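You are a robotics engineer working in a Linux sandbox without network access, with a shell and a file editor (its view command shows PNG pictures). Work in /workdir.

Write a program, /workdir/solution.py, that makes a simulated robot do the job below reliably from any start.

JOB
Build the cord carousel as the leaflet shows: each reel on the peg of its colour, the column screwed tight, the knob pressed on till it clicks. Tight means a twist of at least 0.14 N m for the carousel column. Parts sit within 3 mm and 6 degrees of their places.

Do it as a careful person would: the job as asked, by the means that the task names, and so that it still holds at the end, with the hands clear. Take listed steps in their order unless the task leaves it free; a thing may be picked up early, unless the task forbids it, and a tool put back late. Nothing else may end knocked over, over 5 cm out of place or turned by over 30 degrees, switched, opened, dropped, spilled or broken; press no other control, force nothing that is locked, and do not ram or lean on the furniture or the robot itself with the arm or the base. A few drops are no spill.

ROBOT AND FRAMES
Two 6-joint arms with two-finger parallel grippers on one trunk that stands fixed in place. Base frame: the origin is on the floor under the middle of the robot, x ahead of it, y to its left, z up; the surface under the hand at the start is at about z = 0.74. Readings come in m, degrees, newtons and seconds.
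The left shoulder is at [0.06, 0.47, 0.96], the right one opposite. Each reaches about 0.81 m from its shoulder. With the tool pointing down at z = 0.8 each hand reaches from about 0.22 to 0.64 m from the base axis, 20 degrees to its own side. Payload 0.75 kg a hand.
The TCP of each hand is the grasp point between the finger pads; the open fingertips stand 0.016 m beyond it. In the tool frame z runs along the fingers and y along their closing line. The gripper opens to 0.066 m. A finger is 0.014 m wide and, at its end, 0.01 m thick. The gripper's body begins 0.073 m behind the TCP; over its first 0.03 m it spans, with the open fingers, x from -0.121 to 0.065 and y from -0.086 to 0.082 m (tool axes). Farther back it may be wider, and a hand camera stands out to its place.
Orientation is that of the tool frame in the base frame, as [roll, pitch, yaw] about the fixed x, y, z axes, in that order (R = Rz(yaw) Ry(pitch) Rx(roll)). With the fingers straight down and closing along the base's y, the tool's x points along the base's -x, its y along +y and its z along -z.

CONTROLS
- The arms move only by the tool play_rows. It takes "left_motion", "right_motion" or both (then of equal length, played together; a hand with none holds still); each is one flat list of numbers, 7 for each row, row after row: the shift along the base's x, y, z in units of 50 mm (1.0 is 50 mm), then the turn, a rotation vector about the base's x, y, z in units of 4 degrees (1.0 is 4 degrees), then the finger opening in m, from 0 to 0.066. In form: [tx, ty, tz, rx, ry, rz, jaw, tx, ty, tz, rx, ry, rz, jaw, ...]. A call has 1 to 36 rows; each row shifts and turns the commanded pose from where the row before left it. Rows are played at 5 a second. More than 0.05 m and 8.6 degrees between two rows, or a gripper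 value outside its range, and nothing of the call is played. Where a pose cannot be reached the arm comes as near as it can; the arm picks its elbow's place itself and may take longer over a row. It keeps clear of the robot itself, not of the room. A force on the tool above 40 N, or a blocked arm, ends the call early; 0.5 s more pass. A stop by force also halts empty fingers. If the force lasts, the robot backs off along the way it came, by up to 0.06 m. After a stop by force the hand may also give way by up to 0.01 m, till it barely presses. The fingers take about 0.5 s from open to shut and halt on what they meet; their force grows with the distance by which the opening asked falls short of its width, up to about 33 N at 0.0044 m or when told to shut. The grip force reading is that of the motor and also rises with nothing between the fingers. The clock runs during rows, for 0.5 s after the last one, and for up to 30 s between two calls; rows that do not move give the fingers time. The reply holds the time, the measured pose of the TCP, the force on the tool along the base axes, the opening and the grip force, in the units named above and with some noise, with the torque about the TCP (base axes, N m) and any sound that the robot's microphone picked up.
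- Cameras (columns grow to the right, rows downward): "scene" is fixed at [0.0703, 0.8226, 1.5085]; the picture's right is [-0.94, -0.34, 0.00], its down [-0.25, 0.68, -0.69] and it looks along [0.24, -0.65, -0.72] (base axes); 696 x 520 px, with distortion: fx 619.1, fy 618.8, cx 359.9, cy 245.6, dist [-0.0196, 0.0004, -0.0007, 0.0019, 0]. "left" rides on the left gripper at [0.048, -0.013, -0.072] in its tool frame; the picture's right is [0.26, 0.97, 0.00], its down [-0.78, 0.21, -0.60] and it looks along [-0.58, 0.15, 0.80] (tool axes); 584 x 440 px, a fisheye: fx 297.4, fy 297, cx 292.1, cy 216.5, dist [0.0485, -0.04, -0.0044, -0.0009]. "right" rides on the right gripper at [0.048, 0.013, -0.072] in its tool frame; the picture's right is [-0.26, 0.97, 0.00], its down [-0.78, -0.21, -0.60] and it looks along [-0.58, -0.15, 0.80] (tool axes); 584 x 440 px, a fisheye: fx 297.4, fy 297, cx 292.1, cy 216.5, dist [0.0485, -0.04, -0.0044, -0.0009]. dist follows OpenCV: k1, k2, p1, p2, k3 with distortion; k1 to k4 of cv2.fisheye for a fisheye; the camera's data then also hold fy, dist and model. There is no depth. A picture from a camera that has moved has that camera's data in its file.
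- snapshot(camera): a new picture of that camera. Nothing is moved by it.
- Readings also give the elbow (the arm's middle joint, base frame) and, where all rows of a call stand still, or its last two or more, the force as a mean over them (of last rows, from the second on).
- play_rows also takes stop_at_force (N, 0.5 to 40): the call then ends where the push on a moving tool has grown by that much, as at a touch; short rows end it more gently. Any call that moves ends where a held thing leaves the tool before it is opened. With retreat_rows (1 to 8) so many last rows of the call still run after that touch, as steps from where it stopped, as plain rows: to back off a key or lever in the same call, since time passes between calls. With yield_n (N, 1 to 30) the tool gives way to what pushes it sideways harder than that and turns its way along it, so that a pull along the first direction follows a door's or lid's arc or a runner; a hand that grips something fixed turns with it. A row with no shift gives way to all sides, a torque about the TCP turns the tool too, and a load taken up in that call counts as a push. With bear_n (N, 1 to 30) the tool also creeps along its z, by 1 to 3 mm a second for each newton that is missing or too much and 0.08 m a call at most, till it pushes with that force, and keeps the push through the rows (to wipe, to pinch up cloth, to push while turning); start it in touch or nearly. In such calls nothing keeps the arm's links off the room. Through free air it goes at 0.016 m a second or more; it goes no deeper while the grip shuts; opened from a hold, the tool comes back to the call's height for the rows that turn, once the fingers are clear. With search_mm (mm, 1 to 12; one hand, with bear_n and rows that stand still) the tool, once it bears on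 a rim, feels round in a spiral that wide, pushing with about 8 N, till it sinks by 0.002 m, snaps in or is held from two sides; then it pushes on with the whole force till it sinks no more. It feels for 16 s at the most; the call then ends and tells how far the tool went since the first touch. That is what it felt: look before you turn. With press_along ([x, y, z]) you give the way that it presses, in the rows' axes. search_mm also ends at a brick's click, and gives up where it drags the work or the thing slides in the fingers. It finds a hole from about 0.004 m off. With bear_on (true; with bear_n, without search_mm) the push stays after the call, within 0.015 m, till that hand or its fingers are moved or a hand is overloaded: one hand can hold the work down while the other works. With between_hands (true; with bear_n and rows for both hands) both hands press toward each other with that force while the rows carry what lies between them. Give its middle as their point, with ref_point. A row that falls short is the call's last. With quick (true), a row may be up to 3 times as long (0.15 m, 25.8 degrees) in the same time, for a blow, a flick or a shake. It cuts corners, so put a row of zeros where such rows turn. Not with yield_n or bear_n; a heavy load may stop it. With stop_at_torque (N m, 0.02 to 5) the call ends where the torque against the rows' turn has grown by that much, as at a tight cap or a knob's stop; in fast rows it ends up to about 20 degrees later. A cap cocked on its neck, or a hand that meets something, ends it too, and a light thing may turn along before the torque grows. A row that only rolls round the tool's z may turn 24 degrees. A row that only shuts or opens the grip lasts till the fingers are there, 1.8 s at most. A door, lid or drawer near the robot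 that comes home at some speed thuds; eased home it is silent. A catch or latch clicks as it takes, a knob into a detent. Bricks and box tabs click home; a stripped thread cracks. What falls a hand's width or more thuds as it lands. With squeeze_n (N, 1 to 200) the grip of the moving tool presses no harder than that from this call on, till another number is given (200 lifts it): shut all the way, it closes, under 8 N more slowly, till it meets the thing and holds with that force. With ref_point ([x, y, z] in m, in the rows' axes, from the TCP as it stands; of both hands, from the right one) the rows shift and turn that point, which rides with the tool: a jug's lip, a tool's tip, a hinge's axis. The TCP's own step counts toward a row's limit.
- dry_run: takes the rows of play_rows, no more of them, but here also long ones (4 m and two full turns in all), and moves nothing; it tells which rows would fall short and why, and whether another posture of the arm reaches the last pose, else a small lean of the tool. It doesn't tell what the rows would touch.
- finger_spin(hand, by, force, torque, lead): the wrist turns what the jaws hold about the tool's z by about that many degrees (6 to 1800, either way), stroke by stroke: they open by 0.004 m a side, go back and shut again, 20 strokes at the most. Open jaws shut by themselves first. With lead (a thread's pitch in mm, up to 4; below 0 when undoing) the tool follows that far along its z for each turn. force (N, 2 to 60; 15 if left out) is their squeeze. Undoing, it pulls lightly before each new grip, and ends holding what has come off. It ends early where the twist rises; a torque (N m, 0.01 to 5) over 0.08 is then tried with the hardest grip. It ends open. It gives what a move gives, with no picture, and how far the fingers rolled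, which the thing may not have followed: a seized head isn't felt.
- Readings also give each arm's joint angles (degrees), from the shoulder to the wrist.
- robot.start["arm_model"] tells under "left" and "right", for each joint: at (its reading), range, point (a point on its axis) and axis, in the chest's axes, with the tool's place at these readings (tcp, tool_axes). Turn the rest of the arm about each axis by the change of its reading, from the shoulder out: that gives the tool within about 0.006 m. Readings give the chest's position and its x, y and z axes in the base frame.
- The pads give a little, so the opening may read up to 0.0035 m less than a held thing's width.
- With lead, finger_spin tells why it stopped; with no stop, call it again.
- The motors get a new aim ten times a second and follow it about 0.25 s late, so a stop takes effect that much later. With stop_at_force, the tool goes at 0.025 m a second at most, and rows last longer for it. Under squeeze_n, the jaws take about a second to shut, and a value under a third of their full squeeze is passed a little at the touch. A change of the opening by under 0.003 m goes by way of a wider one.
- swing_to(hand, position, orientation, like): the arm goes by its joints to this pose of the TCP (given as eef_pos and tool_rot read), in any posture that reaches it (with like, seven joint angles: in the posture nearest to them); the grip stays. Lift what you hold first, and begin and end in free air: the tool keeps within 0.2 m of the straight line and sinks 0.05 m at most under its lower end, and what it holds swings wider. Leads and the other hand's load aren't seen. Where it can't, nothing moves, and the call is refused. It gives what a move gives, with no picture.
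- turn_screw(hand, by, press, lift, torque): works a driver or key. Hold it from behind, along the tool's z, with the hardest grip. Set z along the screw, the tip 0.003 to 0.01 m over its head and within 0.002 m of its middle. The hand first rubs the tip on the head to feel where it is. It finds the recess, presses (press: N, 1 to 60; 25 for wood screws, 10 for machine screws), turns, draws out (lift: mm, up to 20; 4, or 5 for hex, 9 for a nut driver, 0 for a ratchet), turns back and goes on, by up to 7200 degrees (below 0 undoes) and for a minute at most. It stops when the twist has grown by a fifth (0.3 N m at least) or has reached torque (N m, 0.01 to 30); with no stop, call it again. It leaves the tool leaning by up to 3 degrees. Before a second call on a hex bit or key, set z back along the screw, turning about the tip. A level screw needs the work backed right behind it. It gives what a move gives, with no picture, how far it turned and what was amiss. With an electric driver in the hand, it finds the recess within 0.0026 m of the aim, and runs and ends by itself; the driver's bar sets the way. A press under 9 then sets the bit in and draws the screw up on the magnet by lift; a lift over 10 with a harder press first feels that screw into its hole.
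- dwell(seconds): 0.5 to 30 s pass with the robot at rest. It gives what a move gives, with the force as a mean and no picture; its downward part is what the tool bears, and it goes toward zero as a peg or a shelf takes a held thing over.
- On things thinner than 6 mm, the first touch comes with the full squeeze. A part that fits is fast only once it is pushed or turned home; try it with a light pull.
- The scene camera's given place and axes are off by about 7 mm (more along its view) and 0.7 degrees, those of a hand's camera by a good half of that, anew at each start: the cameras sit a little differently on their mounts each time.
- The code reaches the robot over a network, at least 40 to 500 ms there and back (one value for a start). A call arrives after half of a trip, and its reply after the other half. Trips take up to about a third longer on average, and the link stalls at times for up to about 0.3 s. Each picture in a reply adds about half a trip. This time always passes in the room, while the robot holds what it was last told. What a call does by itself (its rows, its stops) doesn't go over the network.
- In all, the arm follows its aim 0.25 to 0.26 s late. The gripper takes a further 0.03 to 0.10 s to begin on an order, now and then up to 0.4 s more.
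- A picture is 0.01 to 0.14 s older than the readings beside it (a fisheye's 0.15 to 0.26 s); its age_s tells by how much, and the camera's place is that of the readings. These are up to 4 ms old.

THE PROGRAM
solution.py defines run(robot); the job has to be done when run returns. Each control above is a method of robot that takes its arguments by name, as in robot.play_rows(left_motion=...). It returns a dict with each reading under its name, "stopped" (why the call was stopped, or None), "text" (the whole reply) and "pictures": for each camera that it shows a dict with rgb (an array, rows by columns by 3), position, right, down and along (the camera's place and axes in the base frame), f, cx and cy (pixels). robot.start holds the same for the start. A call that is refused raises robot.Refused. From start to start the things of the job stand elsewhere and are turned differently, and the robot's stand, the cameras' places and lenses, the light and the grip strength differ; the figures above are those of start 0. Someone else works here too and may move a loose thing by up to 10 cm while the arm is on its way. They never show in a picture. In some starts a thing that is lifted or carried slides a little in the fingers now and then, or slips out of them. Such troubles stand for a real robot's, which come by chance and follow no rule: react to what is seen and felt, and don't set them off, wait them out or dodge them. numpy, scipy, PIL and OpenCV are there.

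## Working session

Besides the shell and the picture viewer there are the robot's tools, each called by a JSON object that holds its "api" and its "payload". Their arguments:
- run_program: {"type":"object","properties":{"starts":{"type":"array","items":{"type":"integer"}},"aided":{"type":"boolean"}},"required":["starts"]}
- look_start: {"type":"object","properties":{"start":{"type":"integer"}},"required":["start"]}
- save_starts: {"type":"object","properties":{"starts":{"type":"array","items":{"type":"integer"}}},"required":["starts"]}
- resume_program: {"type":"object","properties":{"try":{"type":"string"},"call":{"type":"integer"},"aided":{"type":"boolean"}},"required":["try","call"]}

Start 0 reads:
t: 0.0
left_eef_pos: [0.3623, 0.2074, 1.0053]
left_tool_rot: [179.5, -0.8, 179.9]
left_wrist_force: [0.4, 0.0, 0.7]
left_ft_torque: [0.02, 0.0, 0.0]
left_opening: 0.0661
left_grasp_force: 0.1
left_joint angles: [40.9, 9.1, 0.0, 88.9, 0.2, 82.9, 40.7]
left_elbow: [0.1426, 0.4015, 1.2453]
right_eef_pos: [0.2822, -0.0589, 1.0654]
right_tool_rot: [-179.1, -0.5, -179.7]
right_wrist_force: [0.0, 0.6, -0.1]
right_ft_torque: [-0.01, -0.05, -0.02]
right_opening: 0.0661
right_grasp_force: 0.0
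right_joint angles: [61.6, 23.9, 0.0, 55.5, 0.1, 101.6, 61.3]
right_elbow: [0.1449, -0.3166, 1.2139]
chest position: [0.0001, -0.0, 0.9601]
chest axes: [[1.0, 0.0, 0.0], [0.0, 1.0, 0.0], [0.0, 0.0, 1.0]]
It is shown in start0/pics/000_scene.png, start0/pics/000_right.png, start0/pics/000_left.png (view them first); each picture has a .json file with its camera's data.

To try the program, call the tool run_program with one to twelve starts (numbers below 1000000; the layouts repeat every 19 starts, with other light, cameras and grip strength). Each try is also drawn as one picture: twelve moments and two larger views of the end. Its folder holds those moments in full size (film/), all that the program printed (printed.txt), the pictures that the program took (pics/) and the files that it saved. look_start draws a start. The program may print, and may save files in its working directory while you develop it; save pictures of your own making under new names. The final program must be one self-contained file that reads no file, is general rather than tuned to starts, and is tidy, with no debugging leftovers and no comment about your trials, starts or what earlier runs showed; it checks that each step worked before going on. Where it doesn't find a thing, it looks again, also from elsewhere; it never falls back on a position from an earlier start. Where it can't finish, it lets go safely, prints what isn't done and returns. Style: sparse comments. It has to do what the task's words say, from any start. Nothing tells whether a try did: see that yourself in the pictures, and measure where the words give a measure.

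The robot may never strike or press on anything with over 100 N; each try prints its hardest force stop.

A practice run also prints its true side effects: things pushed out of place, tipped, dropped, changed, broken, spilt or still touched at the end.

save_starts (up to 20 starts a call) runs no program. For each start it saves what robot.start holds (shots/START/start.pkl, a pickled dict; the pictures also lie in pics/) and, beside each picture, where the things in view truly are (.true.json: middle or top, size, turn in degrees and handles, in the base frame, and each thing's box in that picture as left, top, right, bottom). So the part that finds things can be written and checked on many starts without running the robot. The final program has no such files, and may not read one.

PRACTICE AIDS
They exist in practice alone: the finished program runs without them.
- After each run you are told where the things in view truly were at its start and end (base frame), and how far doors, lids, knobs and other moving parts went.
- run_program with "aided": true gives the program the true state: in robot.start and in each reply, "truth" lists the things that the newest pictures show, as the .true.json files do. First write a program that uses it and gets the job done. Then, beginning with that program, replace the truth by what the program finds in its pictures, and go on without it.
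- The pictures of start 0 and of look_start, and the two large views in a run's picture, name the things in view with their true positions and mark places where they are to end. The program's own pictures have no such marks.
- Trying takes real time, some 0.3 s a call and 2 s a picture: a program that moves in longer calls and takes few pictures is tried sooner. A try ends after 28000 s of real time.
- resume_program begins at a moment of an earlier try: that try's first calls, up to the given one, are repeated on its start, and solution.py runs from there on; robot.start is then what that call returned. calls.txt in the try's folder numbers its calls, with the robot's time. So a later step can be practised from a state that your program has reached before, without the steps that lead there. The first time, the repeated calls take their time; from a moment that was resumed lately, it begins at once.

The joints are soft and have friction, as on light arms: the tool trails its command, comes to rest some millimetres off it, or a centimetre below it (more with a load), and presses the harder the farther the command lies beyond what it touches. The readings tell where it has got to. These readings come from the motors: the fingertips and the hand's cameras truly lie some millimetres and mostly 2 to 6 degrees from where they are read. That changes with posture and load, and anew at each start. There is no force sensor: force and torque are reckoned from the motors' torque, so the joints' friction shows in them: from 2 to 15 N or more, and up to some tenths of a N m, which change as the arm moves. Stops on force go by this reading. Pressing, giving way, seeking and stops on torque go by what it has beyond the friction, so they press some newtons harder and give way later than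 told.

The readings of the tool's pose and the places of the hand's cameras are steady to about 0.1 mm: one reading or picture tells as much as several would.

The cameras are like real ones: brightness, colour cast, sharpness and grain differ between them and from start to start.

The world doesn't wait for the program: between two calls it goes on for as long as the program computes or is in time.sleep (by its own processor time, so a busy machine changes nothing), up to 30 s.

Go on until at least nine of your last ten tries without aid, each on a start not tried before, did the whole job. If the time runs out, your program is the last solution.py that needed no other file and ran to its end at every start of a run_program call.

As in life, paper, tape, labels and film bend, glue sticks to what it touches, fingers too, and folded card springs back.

```bash
cd /workdir; ls -laR . | head -50; cat start0/pics/*.json; nproc; free -g; python3 -c "import cv2, scipy, numpy, sys; print(cv2.__version__, scipy.__version__, numpy.__version__, sys.version)"
```

```text
.:
total 16
drwxr-xr-x  4 agent agent 4096 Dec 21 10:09 .
drwxr-xr-x 22 root  root  4096 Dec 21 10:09 ..
drwxr-xr-x  2 agent agent 4096 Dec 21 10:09 pics
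drwxr-xr-x  3 agent agent 4096 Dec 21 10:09 start0

./pics:
total 8
drwxr-xr-x 2 agent agent 4096 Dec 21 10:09 .
drwxr-xr-x 4 agent agent 4096 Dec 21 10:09 ..

./start0:
total 12
drwxr-xr-x 3 agent agent 4096 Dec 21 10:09 .
drwxr-xr-x 4 agent agent 4096 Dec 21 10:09 ..
drwxr-xr-x 2 agent agent 4096 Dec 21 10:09 pics

./start0/pics:
total 1204
drwxr-xr-x 2 agent agent   4096 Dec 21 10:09 .
drwxr-xr-x 3 agent agent   4096 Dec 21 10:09 ..
-rw-r--r-- 1 agent agent    272 Jan  1  1970 000_left.json
-rw-r--r-- 1 agent agent 375342 Jan  1  1970 000_left.png
-rw-r--r-- 1 agent agent    275 Jan  1  1970 000_right.json
-rw-r--r-- 1 agent agent 353701 Jan  1  1970 000_right.png
-rw-r--r-- 1 agent agent    278 Jan  1  1970 000_scene.json
-rw-r--r-- 1 agent agent 478395 Jan  1  1970 000_scene.png
{"position": [0.3152, 0.1943, 1.0778], "right": [-0.2535, 0.9673, 0.0105], "down": [0.7832, 0.1989, 0.589], "along": [0.5677, 0.1576, -0.8081], "f": 297.4, "cx": 292.1, "cy": 216.5, "fy": 297.0, "dist": [0.0485, -0.04, -0.0044, -0.0009], "model": "fisheye", "age_s": 0.22}{"position": [0.2346, -0.0449, 1.138], "right": [0.2515, 0.9677, -0.0174], "down": [0.7812, -0.1923, 0.594], "along": [0.5714, -0.1629, -0.8043], "f": 297.4, "cx": 292.1, "cy": 216.5, "fy": 297.0, "dist": [0.0485, -0.04, -0.0044, -0.0009], "model": "fisheye", "age_s": 0.223}{"position": [0.0703, 0.8226, 1.5085], "right": [-0.9399, -0.3413, 0.0], "down": [-0.2459, 0.6772, -0.6935], "along": [0.2367, -0.6518, -0.7205], "f": 619.1, "cx": 359.9, "cy": 245.6, "fy": 618.8, "dist": [-0.0196, 0.0004, -0.0007, 0.0019, 0], "model": "radial", "age_s": 0.111}2
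               total        used        free      shared  buff/cache   available
Mem:               3           0           3           0           0           3
Swap:              0           0           0
4.12.0 1.16.1 2.3.5 3.13.15 (main, Aug  5 2026, 12:25:43) [GCC 15.3.0]
```

View /workdir/start0/pics/000_scene.png

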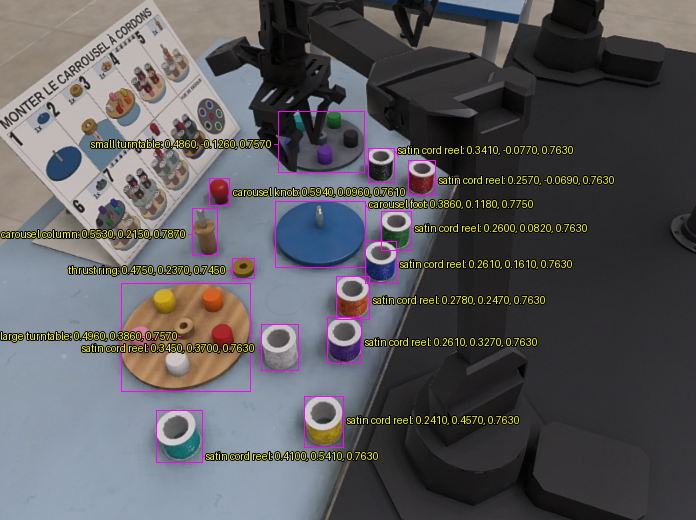

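View /workdir/start0/pics/000_right.png

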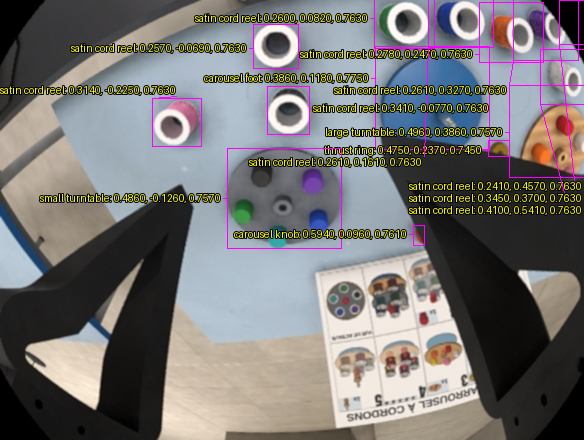

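View /workdir/start0/pics/000_left.png

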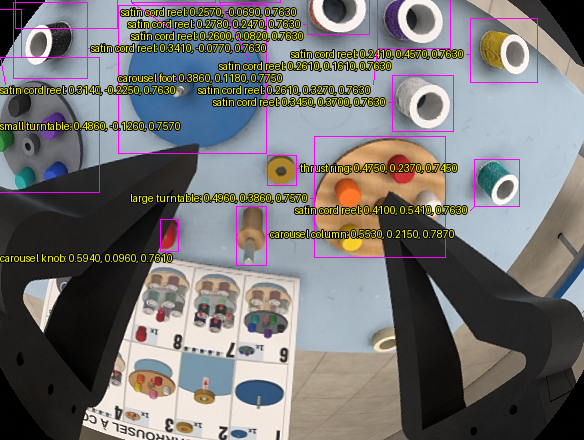

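{"api": "save_starts", "payload": {"starts": [0,1,2,3,4,5,6,7,8,9,10,11,12,13,14,15,16,17,18]}}

```text
shots/0: start.pkl, pics/000_scene.true.json, pics/000_right.true.json, pics/000_left.true.json
shots/1: start.pkl, pics/000_scene.true.json, pics/000_right.true.json, pics/000_left.true.json
shots/2: start.pkl, pics/000_scene.true.json, pics/000_right.true.json, pics/000_left.true.json
shots/3: start.pkl, pics/000_scene.true.json, pics/000_right.true.json, pics/000_left.true.json
shots/4: start.pkl, pics/000_scene.true.json, pics/000_right.true.json, pics/000_left.true.json
shots/5: start.pkl, pics/000_scene.true.json, pics/000_right.true.json, pics/000_left.true.json
shots/6: start.pkl, pics/000_scene.true.json, pics/000_right.true.json, pics/000_left.true.json
shots/7: start.pkl, pics/000_scene.true.json, pics/000_right.true.json, pics/000_left.true.json
shots/8: start.pkl, pics/000_scene.true.json, pics/000_right.true.json, pics/000_left.true.json
shots/9: start.pkl, pics/000_scene.true.json, pics/000_right.true.json, pics/000_left.true.json
shots/10: start.pkl, pics/000_scene.true.json, pics/000_right.true.json, pics/000_left.true.json
shots/11: start.pkl, pics/000_scene.true.json, pics/000_right.true.json, pics/000_left.true.json
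shots/12: start.pkl, pics/000_scene.true.json, pics/000_right.true.json, pics/000_left.true.json
shots/13: start.pkl, pics/000_scene.true.json, pics/000_right.true.json, pics/000_left.true.json
shots/14: start.pkl, pics/000_scene.true.json, pics/000_right.true.json, pics/000_left.true.json
shots/15: start.pkl, pics/000_scene.true.json, pics/000_right.true.json, pics/000_left.true.json
shots/16: start.pkl, pics/000_scene.true.json, pics/000_right.true.json, pics/000_left.true.json
shots/17: start.pkl, pics/000_scene.true.json, pics/000_right.true.json, pics/000_left.true.json
shots/18: start.pkl, pics/000_scene.true.json, pics/000_right.true.json, pics/000_left.true.json
```

```bash
cd /workdir; ls -R shots/0; cat shots/0/pics/000_scene.true.json; echo; python3 -c "
import pickle,pprint
d=pickle.load(open('shots/0/start.pkl','rb'))
for k,v in d.items():
    if k=='pictures':
        for c,p in v.items(): print(c,{a:(b if a!='rgb' else b.shape) for a,b in p.items()})
    else: print(k, v)
"
```

```text
shots/0:
pics
start.pkl

shots/0/pics:
000_left.json
000_left.png
000_left.true.json
000_right.json
000_right.png
000_right.true.json
000_scene.json
000_scene.png
000_scene.true.json
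{"time_s": 0.0, "things": [{"name": "carousel foot", "centre": [0.386, 0.118, 0.775], "size": [0.156, 0.156, 0.069], "yaw": -91.0, "tilt": 0, "foot_top_z": [0.74, 0.809], "box": [275, 201, 365, 267]}, {"name": "thrust ring", "centre": [0.475, 0.237, 0.745], "size": [0.036, 0.034, 0.01], "yaw": -86.0, "tilt": 0, "foot_top_z": [0.74, 0.75], "box": [232, 258, 254, 278]}, {"name": "large turntable", "centre": [0.496, 0.386, 0.757], "size": [0.192, 0.192, 0.034], "yaw": -86.0, "tilt": 0, "foot_top_z": [0.74, 0.774], "box": [121, 283, 250, 391]}, {"name": "satin cord reel", "centre": [0.257, -0.069, 0.763], "size": [0.049, 0.049, 0.046], "yaw": -79.0, "tilt": 0, "foot_top_z": [0.74, 0.786], "box": [408, 160, 435, 195]}, {"name": "satin cord reel", "centre": [0.278, 0.247, 0.763], "size": [0.049, 0.049, 0.046], "yaw": -69.0, "tilt": 0, "foot_top_z": [0.74, 0.786], "box": [336, 276, 369, 319]}, {"name": "satin cord reel", "centre": [0.241, 0.457, 0.763], "size": [0.049, 0.049, 0.046], "yaw": 102.0, "tilt": 0, "foot_top_z": [0.74, 0.786], "box": [304, 396, 343, 447]}, {"name": "satin cord reel", "centre": [0.314, -0.225, 0.763], "size": [0.049, 0.049, 0.046], "yaw": -141.0, "tilt": 0, "foot_top_z": [0.74, 0.786]}, {"name": "satin cord reel", "centre": [0.345, 0.37, 0.763], "size": [0.049, 0.049, 0.046], "yaw": 70.0, "tilt": 0, "foot_top_z": [0.74, 0.786], "box": [261, 324, 298, 370]}, {"name": "small turntable", "centre": [0.486, -0.126, 0.757], "size": [0.18, 0.18, 0.034], "yaw": -5.0, "tilt": 0, "foot_top_z": [0.74, 0.774], "box": [278, 111, 364, 172]}, {"name": "satin cord reel", "centre": [0.26, 0.082, 0.763], "size": [0.049, 0.049, 0.046], "yaw": -88.0, "tilt": 0, "foot_top_z": [0.74, 0.786], "box": [381, 211, 411, 250]}, {"name": "satin cord reel", "centre": [0.41, 0.541, 0.763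], "size": [0.049, 0.049, 0.046], "yaw": 147.0, "tilt": 0, "foot_top_z": [0.74, 0.786], "box": [156, 410, 202, 462]}, {"name": "satin cord reel", "centre": [0.261, 0.161, 0.763], "size": [0.049, 0.049, 0.046], "yaw": 89.0, "tilt": 0, "foot_top_z": [0.74, 0.786], "box": [365, 241, 396, 283]}, {"name": "satin cord reel", "centre": [0.261, 0.327, 0.763], "size": [0.049, 0.049, 0.046], "yaw": 13.0, "tilt": 0, "foot_top_z": [0.74, 0.786], "box": [327, 317, 361, 363]}, {"name": "satin cord reel", "centre": [0.341, -0.077, 0.763], "size": [0.049, 0.049, 0.046], "yaw": 74.0, "tilt": 0, "foot_top_z": [0.74, 0.786], "box": [368, 148, 394, 182]}, {"name": "carousel column", "centre": [0.553, 0.215, 0.787], "size": [0.036, 0.036, 0.094], "yaw": -92.0, "tilt": 0, "foot_top_z": [0.74, 0.833], "box": [192, 208, 217, 255]}, {"name": "carousel knob", "centre": [0.594, 0.096, 0.761], "size": [0.034, 0.034, 0.042], "yaw": -56.0, "tilt": 0, "foot_top_z": [0.74, 0.782], "box": [209, 178, 229, 205]}]}
stopped None
text t: 0.0
left_eef_pos: [0.3623, 0.2074, 1.0053]
left_tool_rot: [179.5, -0.8, 179.9]
left_wrist_force: [0.4, 0.0, 0.7]
left_ft_torque: [0.02, 0.0, 0.0]
left_opening: 0.0661
left_grasp_force: 0.1
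left_joint angles: [40.9, 9.1, 0.0, 88.9, 0.2, 82.9, 40.7]
left_elbow: [0.1426, 0.4015, 1.2453]
right_eef_pos: [0.2822, -0.0589, 1.0654]
right_tool_rot: [-179.1, -0.5, -179.7]
right_wrist_force: [0.0, 0.6, -0.1]
right_ft_torque: [-0.01, -0.05, -0.02]
right_opening: 0.0661
right_grasp_force: 0.0
right_joint angles: [61.6, 23.9, 0.0, 55.5, 0.1, 101.6, 61.3]
right_elbow: [0.1449, -0.3166, 1.2139]
chest position: [0.0001, -0.0, 0.9601]
chest axes: [[1.0, 0.0, 0.0], [0.0, 1.0, 0.0], [0.0, 0.0, 1.0]]
t 0.0
left_eef_pos [0.3623, 0.2074, 1.0053]
left_tool_rot [179.5, -0.8, 179.9]
left_wrist_force [0.4, 0.0, 0.7]
left_ft_torque [0.02, 0.0, 0.0]
left_opening 0.0661
left_grasp_force 0.1
left_joint angles [40.9, 9.1, 0.0, 88.9, 0.2, 82.9, 40.7]
left_elbow [0.1426, 0.4015, 1.2453]
right_eef_pos [0.2822, -0.0589, 1.0654]
right_tool_rot [-179.1, -0.5, -179.7]
right_wrist_force [0.0, 0.6, -0.1]
right_ft_torque [-0.01, -0.05, -0.02]
right_opening 0.0661
right_grasp_force 0.0
right_joint angles [61.6, 23.9, 0.0, 55.5, 0.1, 101.6, 61.3]
right_elbow [0.1449, -0.3166, 1.2139]
chest position [0.0001, -0.0, 0.9601]
chest axes [[1.0, 0.0, 0.0], [0.0, 1.0, 0.0], [0.0, 0.0, 1.0]]
scene {'position': array([0.0703, 0.8226, 1.5085]), 'right': array([-0.9399, -0.3413,  0.    ]), 'down': array([-0.2459,  0.6772, -0.6935]), 'along': array([ 0.2367, -0.6518, -0.7205]), 'f': 619.1, 'cx': 359.9, 'cy': 245.6, 'fy': 618.8, 'dist': array([-0.0196,  0.0004, -0.0007,  0.0019,  0.    ]), 'model': 'radial', 'age_s': 0.111, 'rgb': (520, 696, 3)}
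right {'position': array([ 0.2346, -0.0449,  1.138 ]), 'right': array([ 0.2515,  0.9677, -0.0174]), 'down': array([ 0.7812, -0.1923,  0.594 ]), 'along': array([ 0.5714, -0.1629, -0.8043]), 'f': 297.4, 'cx': 292.1, 'cy': 216.5, 'fy': 297.0, 'dist': array([ 0.0485, -0.04  , -0.0044, -0.0009]), 'model': 'fisheye', 'age_s': 0.223, 'rgb': (440, 584, 3)}
left {'position': array([0.3152, 0.1943, 1.0778]), 'right': array([-0.2535,  0.9673,  0.0105]), 'down': array([0.7832, 0.1989, 0.589 ]), 'along': array([ 0.5677,  0.1576, -0.8081]), 'f': 297.4, 'cx': 292.1, 'cy': 216.5, 'fy': 297.0, 'dist': array([ 0.0485, -0.04  , -0.0044, -0.0009]), 'model': 'fisheye', 'age_s': 0.22, 'rgb': (440, 584, 3)}
arm_model {'left': {'at': [40.9, 9.13, 0.0, 88.86, 0.17, 82.93, 40.7], 'range': [[-175.0, 175.0], [-104.0, 70.0], [0.0, 0.0], [2.0, 178.0], [-175.0, 175.0], [-105.0, 126.0], [-175.0, 175.0]], 'point': [[0.06, 0.47, -0.048], [0.06, 0.47, 0.0], [0.06, 0.47, 0.0], [0.1404, 0.4004, 0.2868], [0.2901, 0.2707, 0.259], [0.365, 0.2059, 0.2451], [0.3635, 0.2067, 0.1404]], 'axis': [[0.0, 0.0, -1.0], [0.6547, 0.7559, 0.0], [0.0, 0.0, 0.0], [0.6547, 0.7559, 0.0], [-0.7486, 0.6483, 0.1389], [0.6544, 0.7562, -0.003], [0.0141, -0.0082, 0.9999]], 'slides': [False, False, False, False, False, False, False], 'tcp': [0.3623, 0.2075, 0.0454], 'tool_axes': [[-0.9999, 0.0021, 0.0133], [0.0022, 1.0, 0.0082], [-0.0133, 0.0082, -0.9999]]}, 'right': {'at': [61.59, 23.92, 0.0, 55.52, 0.06, 101.58, 61.29], 'range': [[-175.0, 175.0], [-104.0, 70.0], [0.0, 0.0], [2.0, 178.0], [-175.0, 175.0], [-105.0, 126.0], [-175.0, 175.0]], 'point': [[0.06, -0.47, -0.0481], [0.06, -0.47, 0.0], [0.06, -0.47, 0.0], [0.1438, -0.3151, 0.2501], [0.2373, -0.1422, 0.2867], [0.2841, -0.0557, 0.305], [0.2831, -0.0573, 0.2003]], 'axis': [[0.0,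 0.0, 1.0], [-0.8796, 0.4758, 0.0], [0.0, 0.0, 0.0], [-0.8796, 0.4758, 0.0], [0.4677, 0.8647, 0.1832], [-0.8797, 0.4756, 0.001], [-0.0094, -0.0153, -0.9998]], 'slides': [False, False, False, False, False, False, False], 'tcp': [0.2823, -0.0588, 0.1053], 'tool_axes': [[-1.0, -0.0046, 0.0087], [-0.0047, 0.9999, -0.0153], [-0.0086, -0.0153, -0.9998]]}}
```

View /workdir/shots/0/pics/000_scene.png

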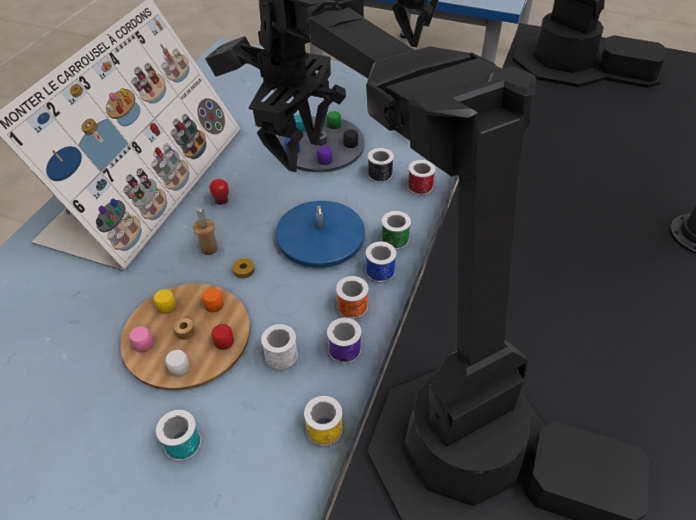

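```bash
cd /workdir; mkdir -p v; cat > mont.py <<'E'
import cv2,numpy as np,sys
def mont(files,cols,out,scale=1.0,labels=None):
    ims=[cv2.imread(f) if isinstance(f,str) else f for f in files]
    h=max(i.shape[0] for i in ims); w=max(i.shape[1] for i in ims)
    rows=(len(ims)+cols-1)//cols
    M=np.zeros((rows*h,cols*w,3),np.uint8)
    for k,i in enumerate(ims):
        i=i.copy()
        if labels: cv2.putText(i,str(labels[k]),(5,20),0,0.6,(0,255,255),2)
        M[k//cols*h:k//cols*h+i.shape[0],k%cols*w:k%cols*w+i.shape[1]]=i
    if scale!=1: M=cv2.resize(M,None,fx=scale,fy=scale,interpolation=cv2.INTER_AREA if scale<1 else cv2.INTER_CUBIC)
    cv2.imwrite(out,M)
E
python3 -c "
from mont import *
for k,r in enumerate([range(1,7),range(7,13),range(13,19)]):
    mont([f'shots/{s}/pics/000_scene.png' for s in r],3,f'v/sc{k}.png',0.9,list(r))
"
```

```text
(no output)
```

View /workdir/v/sc0.png

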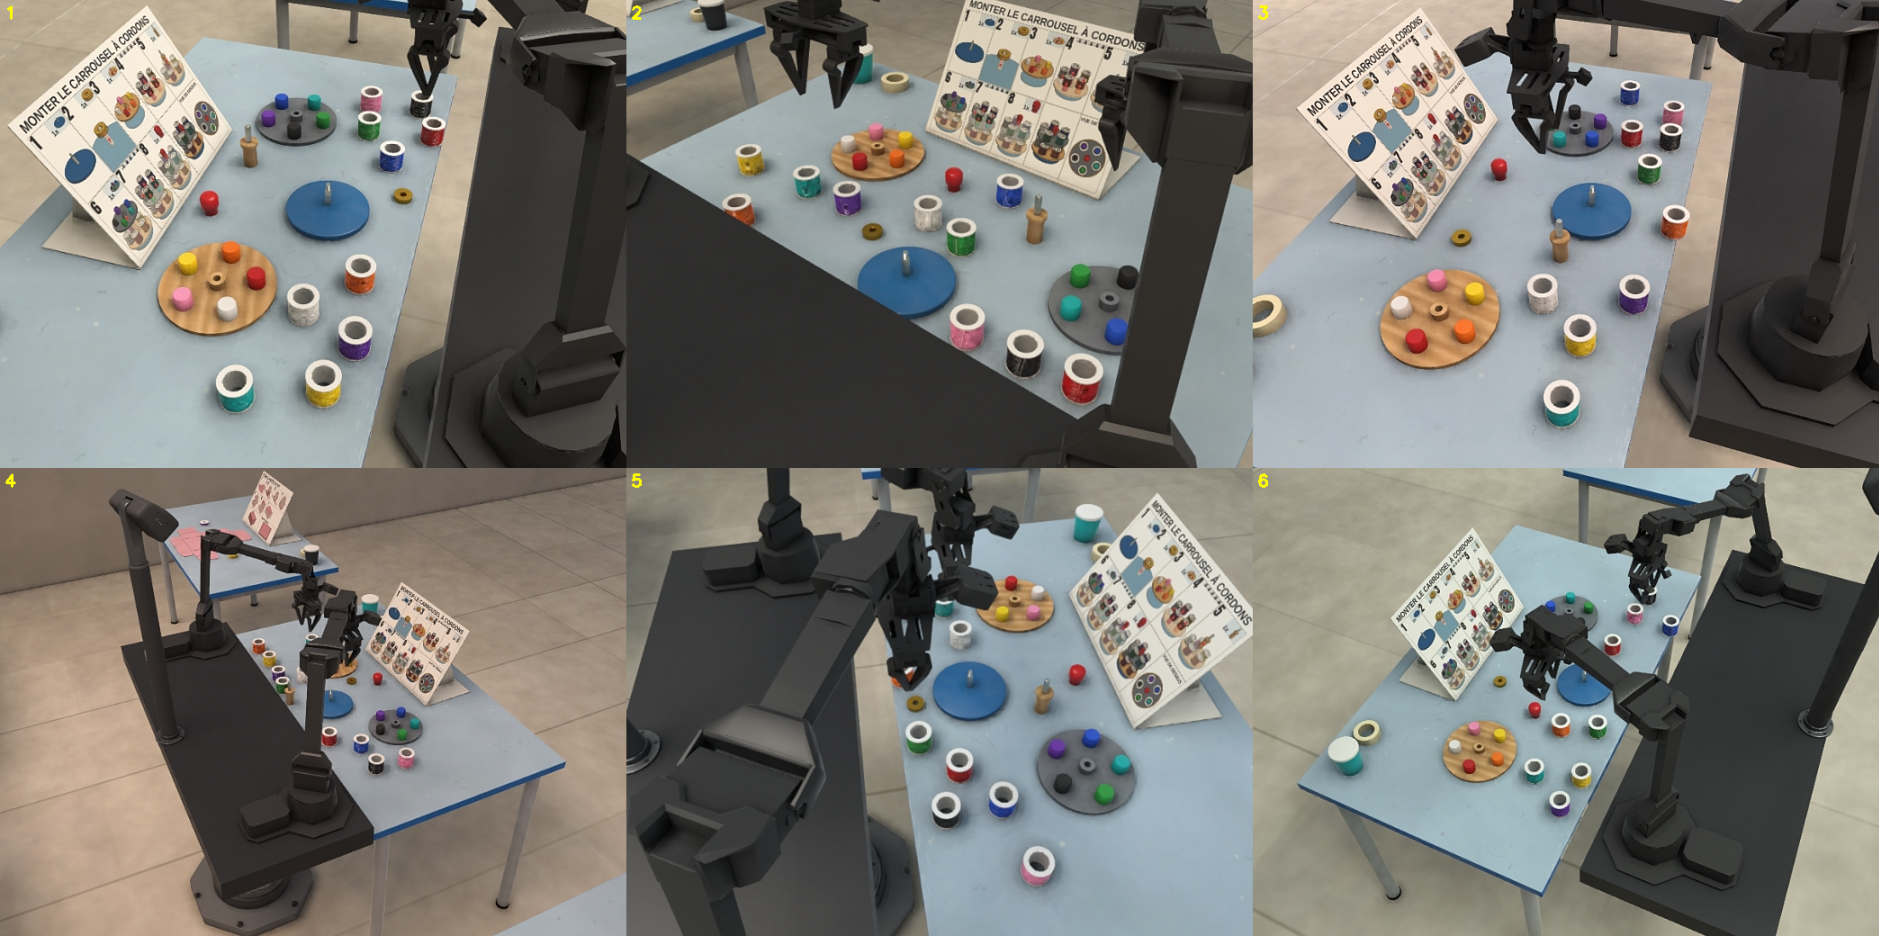

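View /workdir/v/sc1.png

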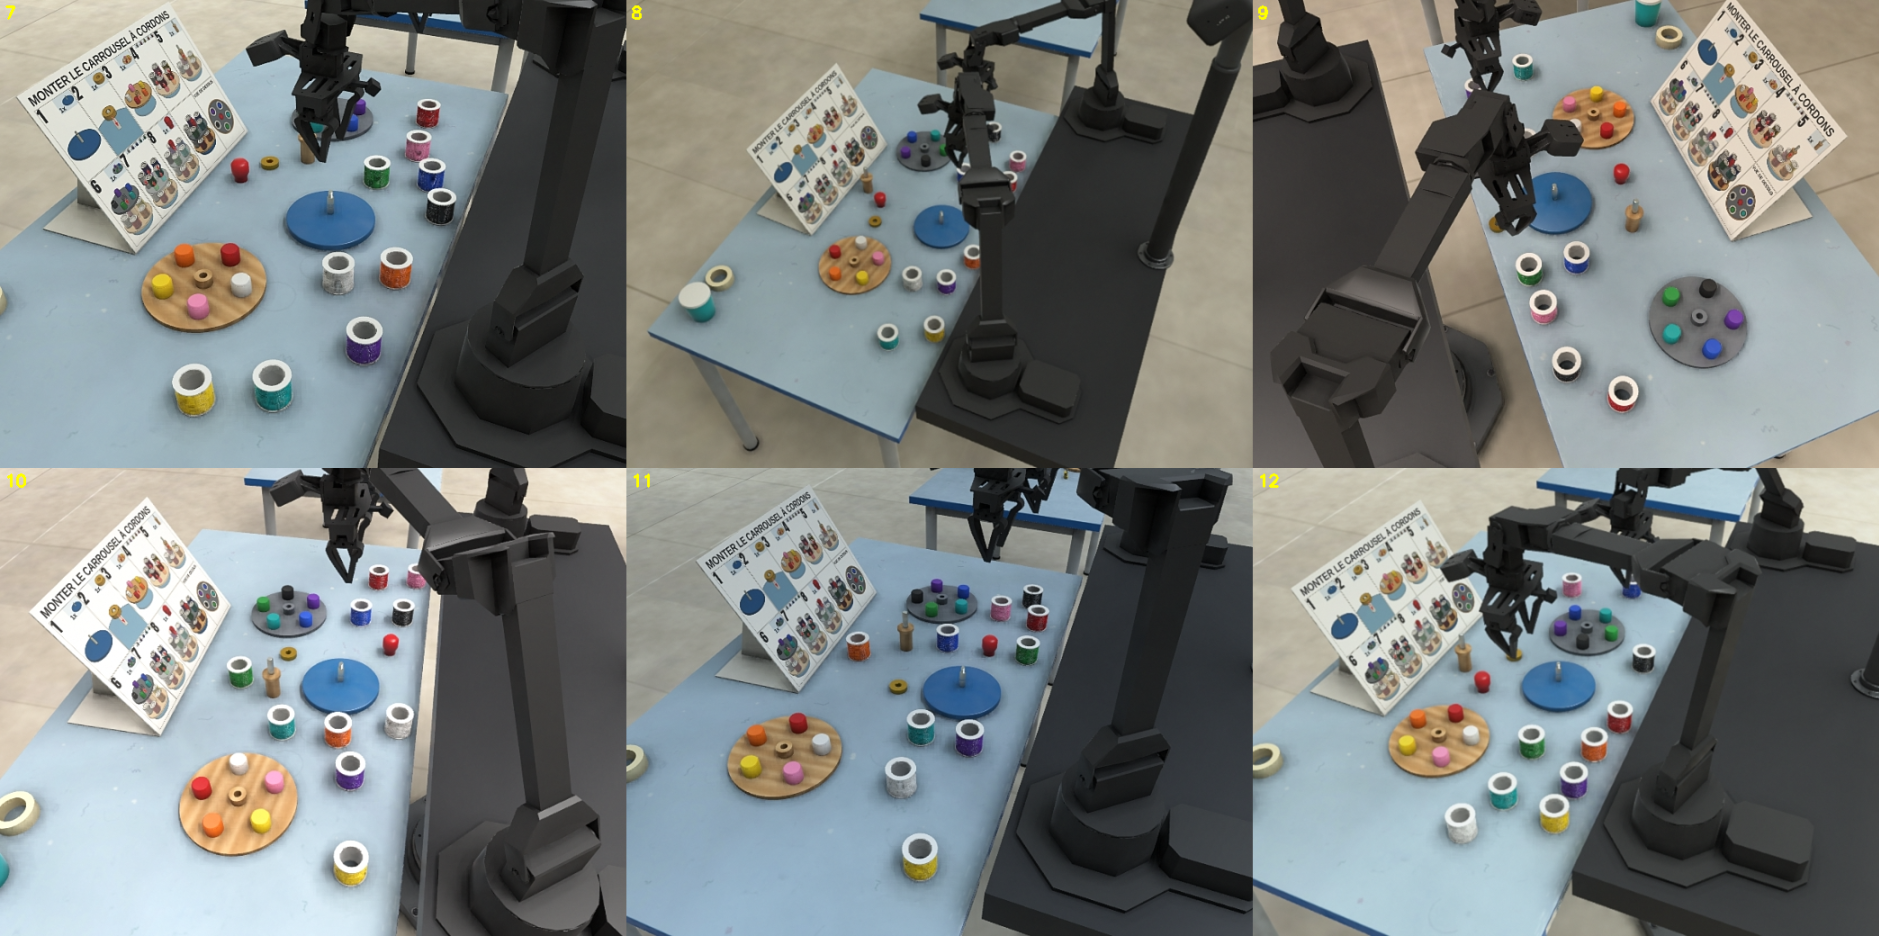

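View /workdir/v/sc2.png

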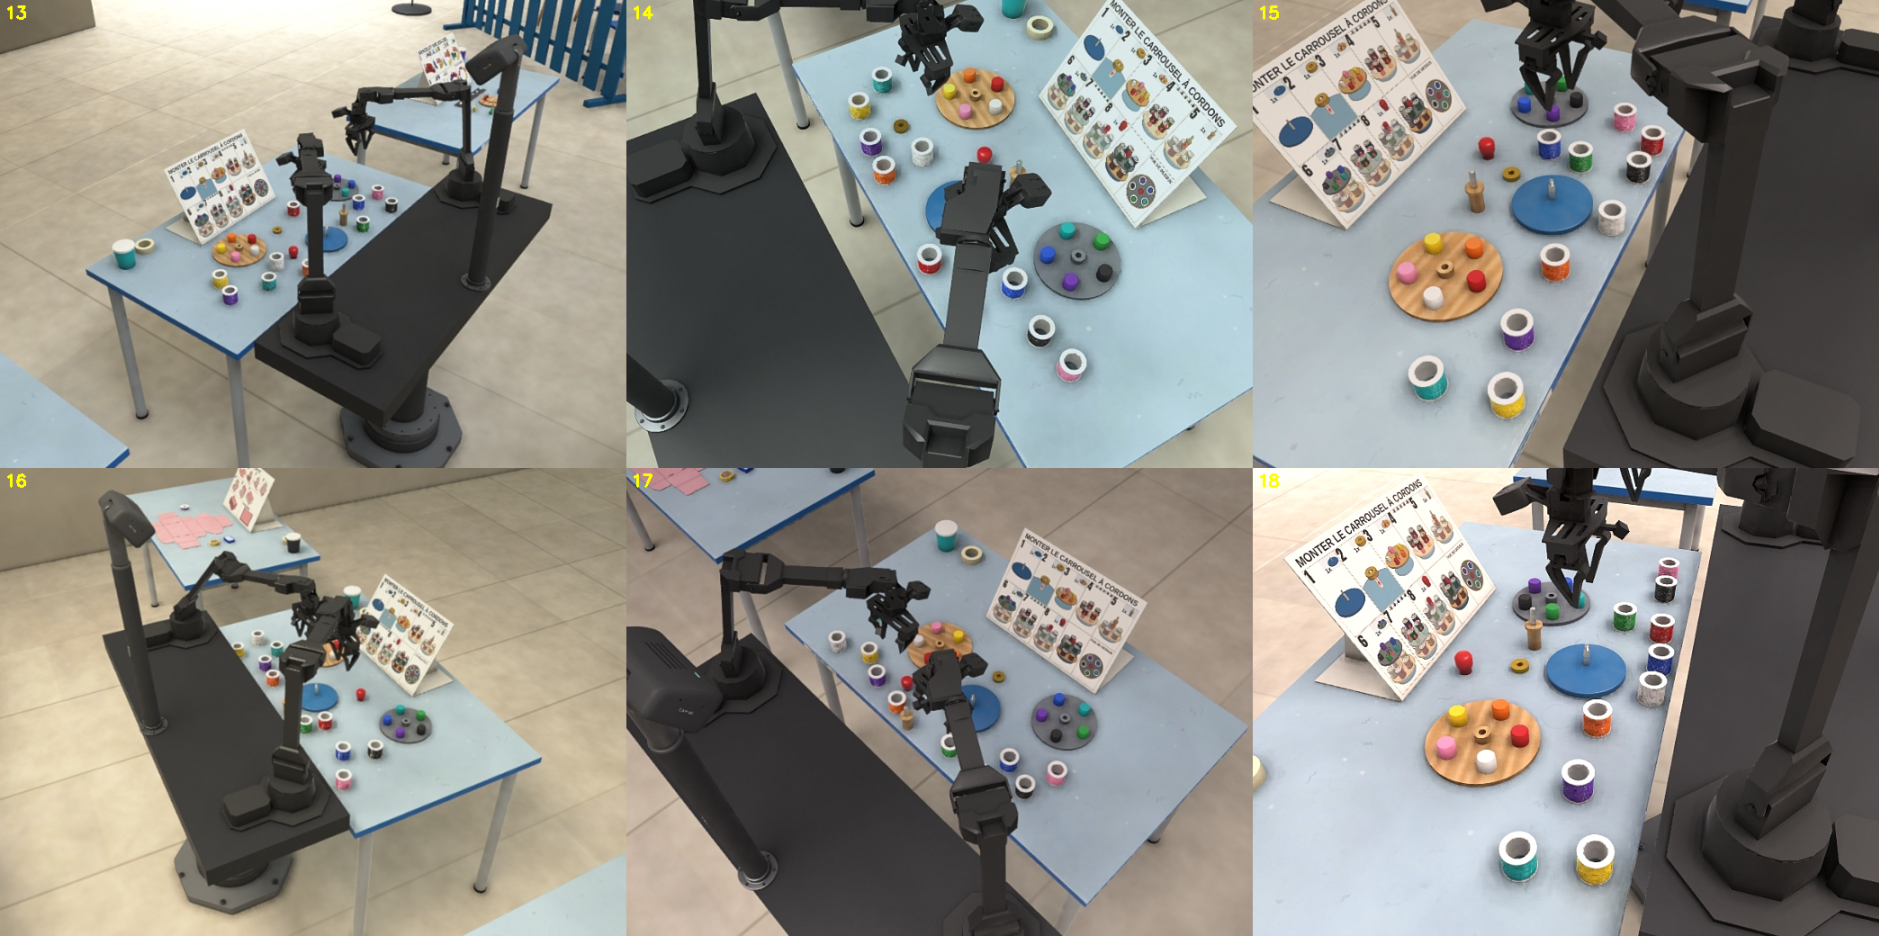

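```bash
cd /workdir; python3 -c "
import pickle,json,numpy as np
for s in range(19):
    d=pickle.load(open(f'shots/{s}/start.pkl','rb'))
    T={}
    for c in ['scene','left','right']:
        for t in json.load(open(f'shots/{s}/pics/000_{c}.true.json'))['things']:
            T[(t['name'],tuple(t['centre']))]=t
    m=d['arm_model']
    print(s,'sh',m['left']['point'][1],m['right']['point'][1],'chest',d['chest position'],d['chest axes'][0],'L',d['left_eef_pos'],d['left_tool_rot'],'R',d['right_eef_pos'], d['right_tool_rot'])
    print('   ',' '.join(f\"{n.split()[0][:2]}{n.split()[-1][:4]}:{c[0]:.2f},{c[1]:.2f}\" for (n,c) in sorted(T) if 'reel' not in n), 'z',set(t['foot_top_z'][0] for t in T.values()))
    print('    reels',' '.join(f\"{c[0]:.2f},{c[1]:.2f}\" for (n,c) in sorted(T,key=lambda k:k[1][1]) if 'reel' in n))
    print('    cam', d['pictures']['scene']['position'], d['pictures']['scene']['f'],d['pictures']['scene']['rgb'].shape, d['pictures']['left']['f'],d['pictures']['left']['rgb'].shape,d['pictures']['left']['model'], d['pictures']['right']['f'])
"
```

```text
0 sh [0.06, 0.47, 0.0] [0.06, -0.47, 0.0] chest [0.0001, -0.0, 0.9601] [1.0, 0.0, 0.0] L [0.3623, 0.2074, 1.0053] [179.5, -0.8, 179.9] R [0.2822, -0.0589, 1.0654] [-179.1, -0.5, -179.7]
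    cacolu:0.55,0.21 cafoot:0.39,0.12 caknob:0.59,0.10 laturn:0.50,0.39 smturn:0.49,-0.13 thring:0.47,0.24 z {0.74}
    reels 0.31,-0.23 0.34,-0.08 0.26,-0.07 0.26,0.08 0.26,0.16 0.28,0.25 0.26,0.33 0.34,0.37 0.24,0.46 0.41,0.54
    cam [0.0703 0.8226 1.5085] 619.1 (520, 696, 3) 297.4 (440, 584, 3) fisheye 297.4
1 sh [0.06, 0.47, 0.0] [0.06, -0.47, 0.0] chest [0.0, 0.0, 0.9599] [1.0, -0.0002, 0.0] L [0.2737, 0.0929, 1.0626] [179.2, -0.4, 179.8] R [0.3172, -0.155, 1.0717] [-179.5, -0.6, -179.8]
    cacolu:0.61,-0.01 cafoot:0.42,0.08 caknob:0.63,0.14 laturn:0.55,0.31 smturn:0.57,-0.18 thring:0.30,0.00 z {0.74}
    reels 0.31,-0.30 0.43,-0.29 0.27,-0.20 0.41,-0.18 0.34,-0.09 0.33,0.23 0.40,0.32 0.30,0.36 0.33,0.44 0.44,0.48
    cam [0.2203 0.8485 1.4781] 640.7 (520, 696, 3) 297.4 (440, 584, 3) fisheye 297.4
2 sh [0.06, 0.47, 0.0] [0.06, -0.47, 0.0] chest [-0.0001, -0.0002, 0.96] [1.0, 0.0, 0.0] L [0.2762, 0.083, 1.0565] [179.2, -0.6, 179.8] R [0.4555, -0.3061, 0.9928] [-179.7, -0.7, -179.8]
    cacolu:0.52,-0.13 cafoot:0.30,-0.03 caknob:0.56,0.07 laturn:0.56,0.27 smturn:0.44,-0.31 thring:0.36,0.10 z {0.74}
    reels 0.28,-0.35 0.27,-0.26 0.27,-0.17 0.42,-0.05 0.59,-0.04 0.44,0.04 0.39,0.18 0.38,0.28 0.24,0.31 0.36,0.43
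    cam [-0.2288 -0.5233  1.4343] 687.0 (520, 696, 3) 297.4 (440, 584, 3) fisheye 297.4
3 sh [0.06, 0.47, 0.0] [0.06, -0.47, 0.0] chest [0.0, -0.0001, 0.9599] [1.0, 0.0, 0.0] L [0.454, 0.3403, 1.0238] [179.7, -0.8, 179.9] R [0.2867, -0.0312, 1.0475] [-179.3, -0.5, -179.7]
    cacolu:0.45,0.33 cafoot:0.42,0.20 caknob:0.64,0.14 laturn:0.59,0.51 smturn:0.54,-0.06 thring:0.64,0.34 z {0.74}
    reels 0.45,-0.24 0.32,-0.17 0.31,-0.07 0.40,-0.06 0.34,0.06 0.26,0.20 0.30,0.39 0.44,0.43 0.36,0.49 0.35,0.60
    cam [0.225  0.9295 1.4421] 569.9 (520, 696, 3) 297.4 (440, 584, 3) fisheye 297.4
4 sh [0.06, 0.47, 0.0] [0.06, -0.47, 0.0] chest [0.0001, -0.0001, 0.9599] [1.0, -0.0002, 0.0] L [0.3598, 0.2106, 0.9799] [179.4, -0.7, 179.9] R [0.3299, -0.1254, 1.047] [-179.3, -0.6, -179.8]
    cacolu:0.24,0.11 cafoot:0.36,0.03 caknob:0.58,0.08 laturn:0.48,0.27 smturn:0.50,-0.17 thring:0.49,0.13 z {0.74}
    reels 0.44,-0.34 0.34,-0.32 0.35,-0.22 0.27,-0.14 0.25,0.19 0.34,0.23 0.26,0.27 0.27,0.38 0.47,0.42 0.27,0.48
    cam [-0.4335 -1.5989  2.1052] 720.1 (520, 696, 3) 297.4 (440, 584, 3) fisheye 297.4
5 sh [0.06, 0.47, 0.0] [0.06, -0.47, 0.0] chest [0.0, -0.0, 0.96] [1.0, -0.0002, 0.0] L [0.3802, 0.1711, 0.9846] [179.5, -0.7, 179.8] R [0.273, -0.0925, 1.0645] [-179.2, -0.5, -179.9]
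    cacolu:0.55,0.03 cafoot:0.41,0.10 caknob:0.64,0.09 laturn:0.58,0.35 smturn:0.58,-0.13 thring:0.29,0.09 z {0.74}
    reels 0.44,-0.29 0.31,-0.17 0.41,-0.17 0.35,-0.09 0.29,-0.01 0.28,0.16 0.42,0.25 0.40,0.36 0.31,0.37 0.30,0.46
    cam [ 0.2586 -0.5551  1.5583] 552.6 (520, 696, 3) 297.4 (440, 584, 3) fisheye 297.4
6 sh [0.06, 0.47, 0.0] [0.06, -0.47, 0.0] chest [-0.0001, -0.0001, 0.9601] [1.0, 0.0, 0.0] L [0.3841, 0.3233, 1.0526] [179.5, -0.7, 179.9] R [0.2843, -0.0483, 1.0615] [-179.2, -0.4, -179.6]
    cacolu:0.55,0.04 cafoot:0.41,0.05 caknob:0.49,0.20 laturn:0.57,0.37 smturn:0.57,-0.19 thring:0.64,0.14 z {0.74}
    reels 0.37,-0.36 0.38,-0.26 0.26,-0.26 0.39,-0.11 0.26,0.01 0.31,0.18 0.40,0.22 0.29,0.34 0.40,0.38 0.30,0.44
    cam [-0.0659  1.151   2.1483] 720.1 (520, 696, 3) 297.4 (440, 584, 3) fisheye 297.4
7 sh [0.06, 0.47, 0.0] [0.06, -0.47, 0.0] chest [-0.0002, -0.0001, 0.9596] [1.0, -0.0002, 0.0] L [0.3651, 0.2716, 0.9824] [179.6, -0.6, 179.9] R [0.3351, -0.1076, 1.0271] [-179.4, -0.6, -179.7]
    cacolu:0.53,-0.01 cafoot:0.41,0.16 caknob:0.62,0.10 laturn:0.53,0.38 smturn:0.54,-0.18 thring:0.59,0.03 z {0.74}
    reels 0.34,-0.24 0.33,-0.11 0.28,-0.02 0.37,0.01 0.24,0.07 0.26,0.25 0.34,0.30 0.26,0.41 0.34,0.53 0.43,0.57
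    cam [0.0871 0.9717 1.4426] 707.2 (520, 696, 3) 297.4 (440, 584, 3) fisheye 297.4
8 sh [0.06, 0.47, 0.0] [0.06, -0.47, 0.0] chest [0.0001, -0.0001, 0.96] [1.0, -0.0002, 0.0] L [0.2776, 0.0787, 1.0749] [179.2, -0.4, 179.7] R [0.3641, -0.2044, 0.9867] [-179.4, -0.5, -179.9]
    cacolu:0.62,0.00 cafoot:0.36,0.05 caknob:0.56,0.04 laturn:0.52,0.26 smturn:0.54,-0.22 thring:0.54,0.11 z {0.74}
    reels 0.36,-0.36 0.25,-0.27 0.24,-0.17 0.37,-0.15 0.30,-0.07 0.23,0.13 0.27,0.23 0.35,0.26 0.24,0.38 0.33,0.44
    cam [-0.1451  1.1409  2.1151] 720.1 (520, 696, 3) 297.4 (440, 584, 3) fisheye 297.4
9 sh [0.06, 0.47, 0.0] [0.06, -0.47, 0.0] chest [-0.0001, -0.0001, 0.9599] [1.0, -0.0002, 0.0] L [0.3758, 0.182, 1.0096] [179.3, -0.7, 179.9] R [0.3275, -0.1305, 1.0286] [-179.2, -0.6, -179.7]
    cacolu:0.59,-0.06 cafoot:0.46,0.05 caknob:0.62,0.06 laturn:0.63,0.25 smturn:0.62,-0.29 thring:0.33,0.04 z {0.74}
    reels 0.43,-0.38 0.36,-0.29 0.36,-0.18 0.45,-0.10 0.36,-0.09 0.45,0.22 0.32,0.24 0.41,0.32 0.39,0.41 0.52,0.46
    cam [ 0.2524 -0.5922  1.6881] 611.5 (520, 696, 3) 297.4 (440, 584, 3) fisheye 297.4
10 sh [0.06, 0.47, 0.0] [0.06, -0.47, 0.0] chest [0.0001, 0.0, 0.96] [1.0, -0.0002, 0.0] L [0.3461, 0.0641, 1.0371] [179.3, -0.7, 179.7] R [0.3535, -0.2216, 0.9974] [-179.4, -0.6, -179.8]
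    cacolu:0.49,0.09 cafoot:0.36,0.05 caknob:0.28,-0.08 laturn:0.47,0.35 smturn:0.53,-0.17 thring:0.49,-0.03 z {0.74}
    reels 0.24,-0.37 0.33,-0.34 0.26,-0.20 0.35,-0.18 0.56,0.07 0.23,0.14 0.34,0.18 0.45,0.18 0.30,0.27 0.28,0.43
    cam [0.2338 0.7592 1.4511] 549.8 (520, 696, 3) 297.4 (440, 584, 3) fisheye 297.4
11 sh [0.06, 0.47, 0.0] [0.06, -0.47, 0.0] chest [0.0001, -0.0, 0.96] [1.0, 0.0, 0.0] L [0.3029, 0.1827, 1.0765] [179.3, -0.5, 179.8] R [0.2827, -0.0575, 1.0676] [-179.1, -0.5, -179.8]
    cacolu:0.52,0.05 cafoot:0.35,0.16 caknob:0.34,0.00 laturn:0.58,0.43 smturn:0.51,-0.16 thring:0.48,0.19 z {0.74}
    reels 0.30,-0.24 0.36,-0.15 0.27,-0.14 0.26,-0.01 0.44,0.01 0.60,0.11 0.29,0.29 0.38,0.30 0.37,0.42 0.28,0.54
    cam [0.1174 0.9211 1.4197] 577.1 (520, 696, 3) 297.4 (440, 584, 3) fisheye 297.4
12 sh [0.06, 0.47, 0.0] [0.06, -0.47, 0.0] chest [0.0, -0.0, 0.9599] [1.0, 0.0, 0.0] L [0.3717, 0.3543, 1.0217] [179.7, -0.8, 179.9] R [0.2872, 0.021, 0.9766] [-179.2, -0.4, -179.8]
    cacolu:0.61,0.15 cafoot:0.40,0.14 caknob:0.54,0.20 laturn:0.55,0.37 smturn:0.41,-0.07 thring:0.53,0.07 z {0.74}
    reels 0.37,-0.28 0.51,-0.23 0.25,-0.00 0.24,0.20 0.26,0.29 0.37,0.33 0.26,0.39 0.37,0.46 0.26,0.47 0.40,0.54
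    cam [-0.0284  1.1051  1.6374] 720.1 (520, 696, 3) 297.4 (440, 584, 3) fisheye 297.4
13 sh [0.06, 0.47, 0.0] [0.06, -0.47, 0.0] chest [0.0001, -0.0, 0.9601] [1.0, -0.0002, 0.0] L [0.3194, 0.15, 1.03] [179.3, -0.6, 179.8] R [0.3631, -0.206, 1.0476] [-179.4, -0.6, -179.9]
    cacolu:0.39,-0.15 cafoot:0.38,-0.03 caknob:0.41,0.13 laturn:0.59,0.21 smturn:0.56,-0.35 thring:0.56,0.03 z {0.74}
    reels 0.39,-0.40 0.29,-0.34 0.41,-0.29 0.31,-0.17 0.59,-0.10 0.31,0.17 0.42,0.20 0.37,0.31 0.51,0.39 0.43,0.43
    cam [-0.7342  1.5649  2.0837] 720.1 (520, 696, 3) 297.4 (440, 584, 3) fisheye 297.4
14 sh [0.06, 0.47, 0.0] [0.06, -0.47, 0.0] chest [0.0, -0.0, 0.96] [1.0, -0.0002, 0.0] L [0.4602, 0.3138, 1.0049] [179.7, -0.8, 179.9] R [0.3423, -0.0837, 1.0262] [-179.3, -0.6, -179.7]
    cacolu:0.60,0.15 cafoot:0.46,0.15 caknob:0.57,0.24 laturn:0.65,0.42 smturn:0.61,-0.07 thring:0.45,0.43 z {0.74}
    reels 0.47,-0.26 0.45,-0.17 0.46,-0.06 0.35,-0.06 0.34,0.07 0.36,0.32 0.45,0.32 0.36,0.40 0.39,0.52 0.47,0.56
    cam [ 0.0526 -0.5003  1.9314] 720.1 (520, 696, 3) 297.4 (440, 584, 3) fisheye 297.4
15 sh [0.06, 0.47, 0.0] [0.06, -0.47, 0.0] chest [-0.0001, -0.0001, 0.9601] [1.0, 0.0, 0.0] L [0.3545, 0.2218, 1.0597] [179.4, -0.6, 179.9] R [0.2828, -0.0575, 1.0551] [-179.2, -0.5, -179.7]
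    cacolu:0.54,0.21 cafoot:0.41,0.15 caknob:0.60,0.07 laturn:0.50,0.38 smturn:0.56,-0.15 thring:0.52,0.10 z {0.74}
    reels 0.38,-0.15 0.29,-0.09 0.29,0.00 0.48,0.01 0.41,0.02 0.29,0.15 0.34,0.29 0.33,0.44 0.29,0.54 0.41,0.56
    cam [0.0509 0.8589 1.5144] 639.5 (520, 696, 3) 297.4 (440, 584, 3) fisheye 297.4
16 sh [0.06, 0.47, 0.0] [0.06, -0.47, 0.0] chest [-0.0001, -0.0001, 0.9601] [1.0, -0.0002, 0.0] L [0.3501, 0.0323, 0.986] [179.1, -0.6, 179.7] R [0.3586, -0.2128, 1.048] [-179.5, -0.7, -179.8]
    cacolu:0.25,-0.03 cafoot:0.37,-0.00 caknob:0.52,-0.08 laturn:0.52,0.24 smturn:0.58,-0.27 thring:0.35,0.19 z {0.74}
    reels 0.26,-0.42 0.41,-0.35 0.32,-0.31 0.33,-0.15 0.27,-0.14 0.27,0.15 0.28,0.25 0.36,0.32 0.22,0.37 0.33,0.42
    cam [-0.441  -1.6091  2.2121] 720.1 (520, 696, 3) 297.4 (440, 584, 3) fisheye 297.4
17 sh [0.06, 0.47, 0.0] [0.06, -0.47, 0.0] chest [0.0, -0.0001, 0.9601] [1.0, -0.0002, 0.0] L [0.3736, 0.1845, 0.9897] [179.5, -0.7, 179.8] R [0.2721, -0.0961, 1.0595] [-179.2, -0.4, -179.9]
    cacolu:0.33,0.10 cafoot:0.49,0.02 caknob:0.41,0.20 laturn:0.58,0.24 smturn:0.64,-0.19 thring:0.62,0.04 z {0.74}
    reels 0.50,-0.28 0.41,-0.25 0.44,-0.17 0.36,-0.16 0.36,-0.04 0.35,0.17 0.37,0.28 0.41,0.36 0.54,0.45 0.36,0.46
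    cam [-0.248  -0.6752  2.2623] 720.1 (520, 696, 3) 297.4 (440, 584, 3) fisheye 297.4
18 sh [0.06, 0.47, 0.0] [0.06, -0.47, 0.0] chest [-0.0002, 0.0001, 0.96] [1.0, -0.0002, 0.0] L [0.3495, 0.2286, 1.0143] [179.5, -0.7, 179.9] R [0.3332, -0.1153, 1.0376] [-179.3, -0.6, -179.8]
    cacolu:0.49,0.04 cafoot:0.37,0.09 caknob:0.60,0.15 laturn:0.49,0.32 smturn:0.51,-0.13 thring:0.50,0.11 z {0.74}
    reels 0.27,-0.32 0.26,-0.23 0.33,-0.09 0.25,-0.07 0.23,0.04 0.23,0.13 0.31,0.23 0.31,0.37 0.25,0.49 0.35,0.52
    cam [0.1855 0.8675 1.3957] 582.8 (520, 696, 3) 297.4 (440, 584, 3) fisheye 297.4
```

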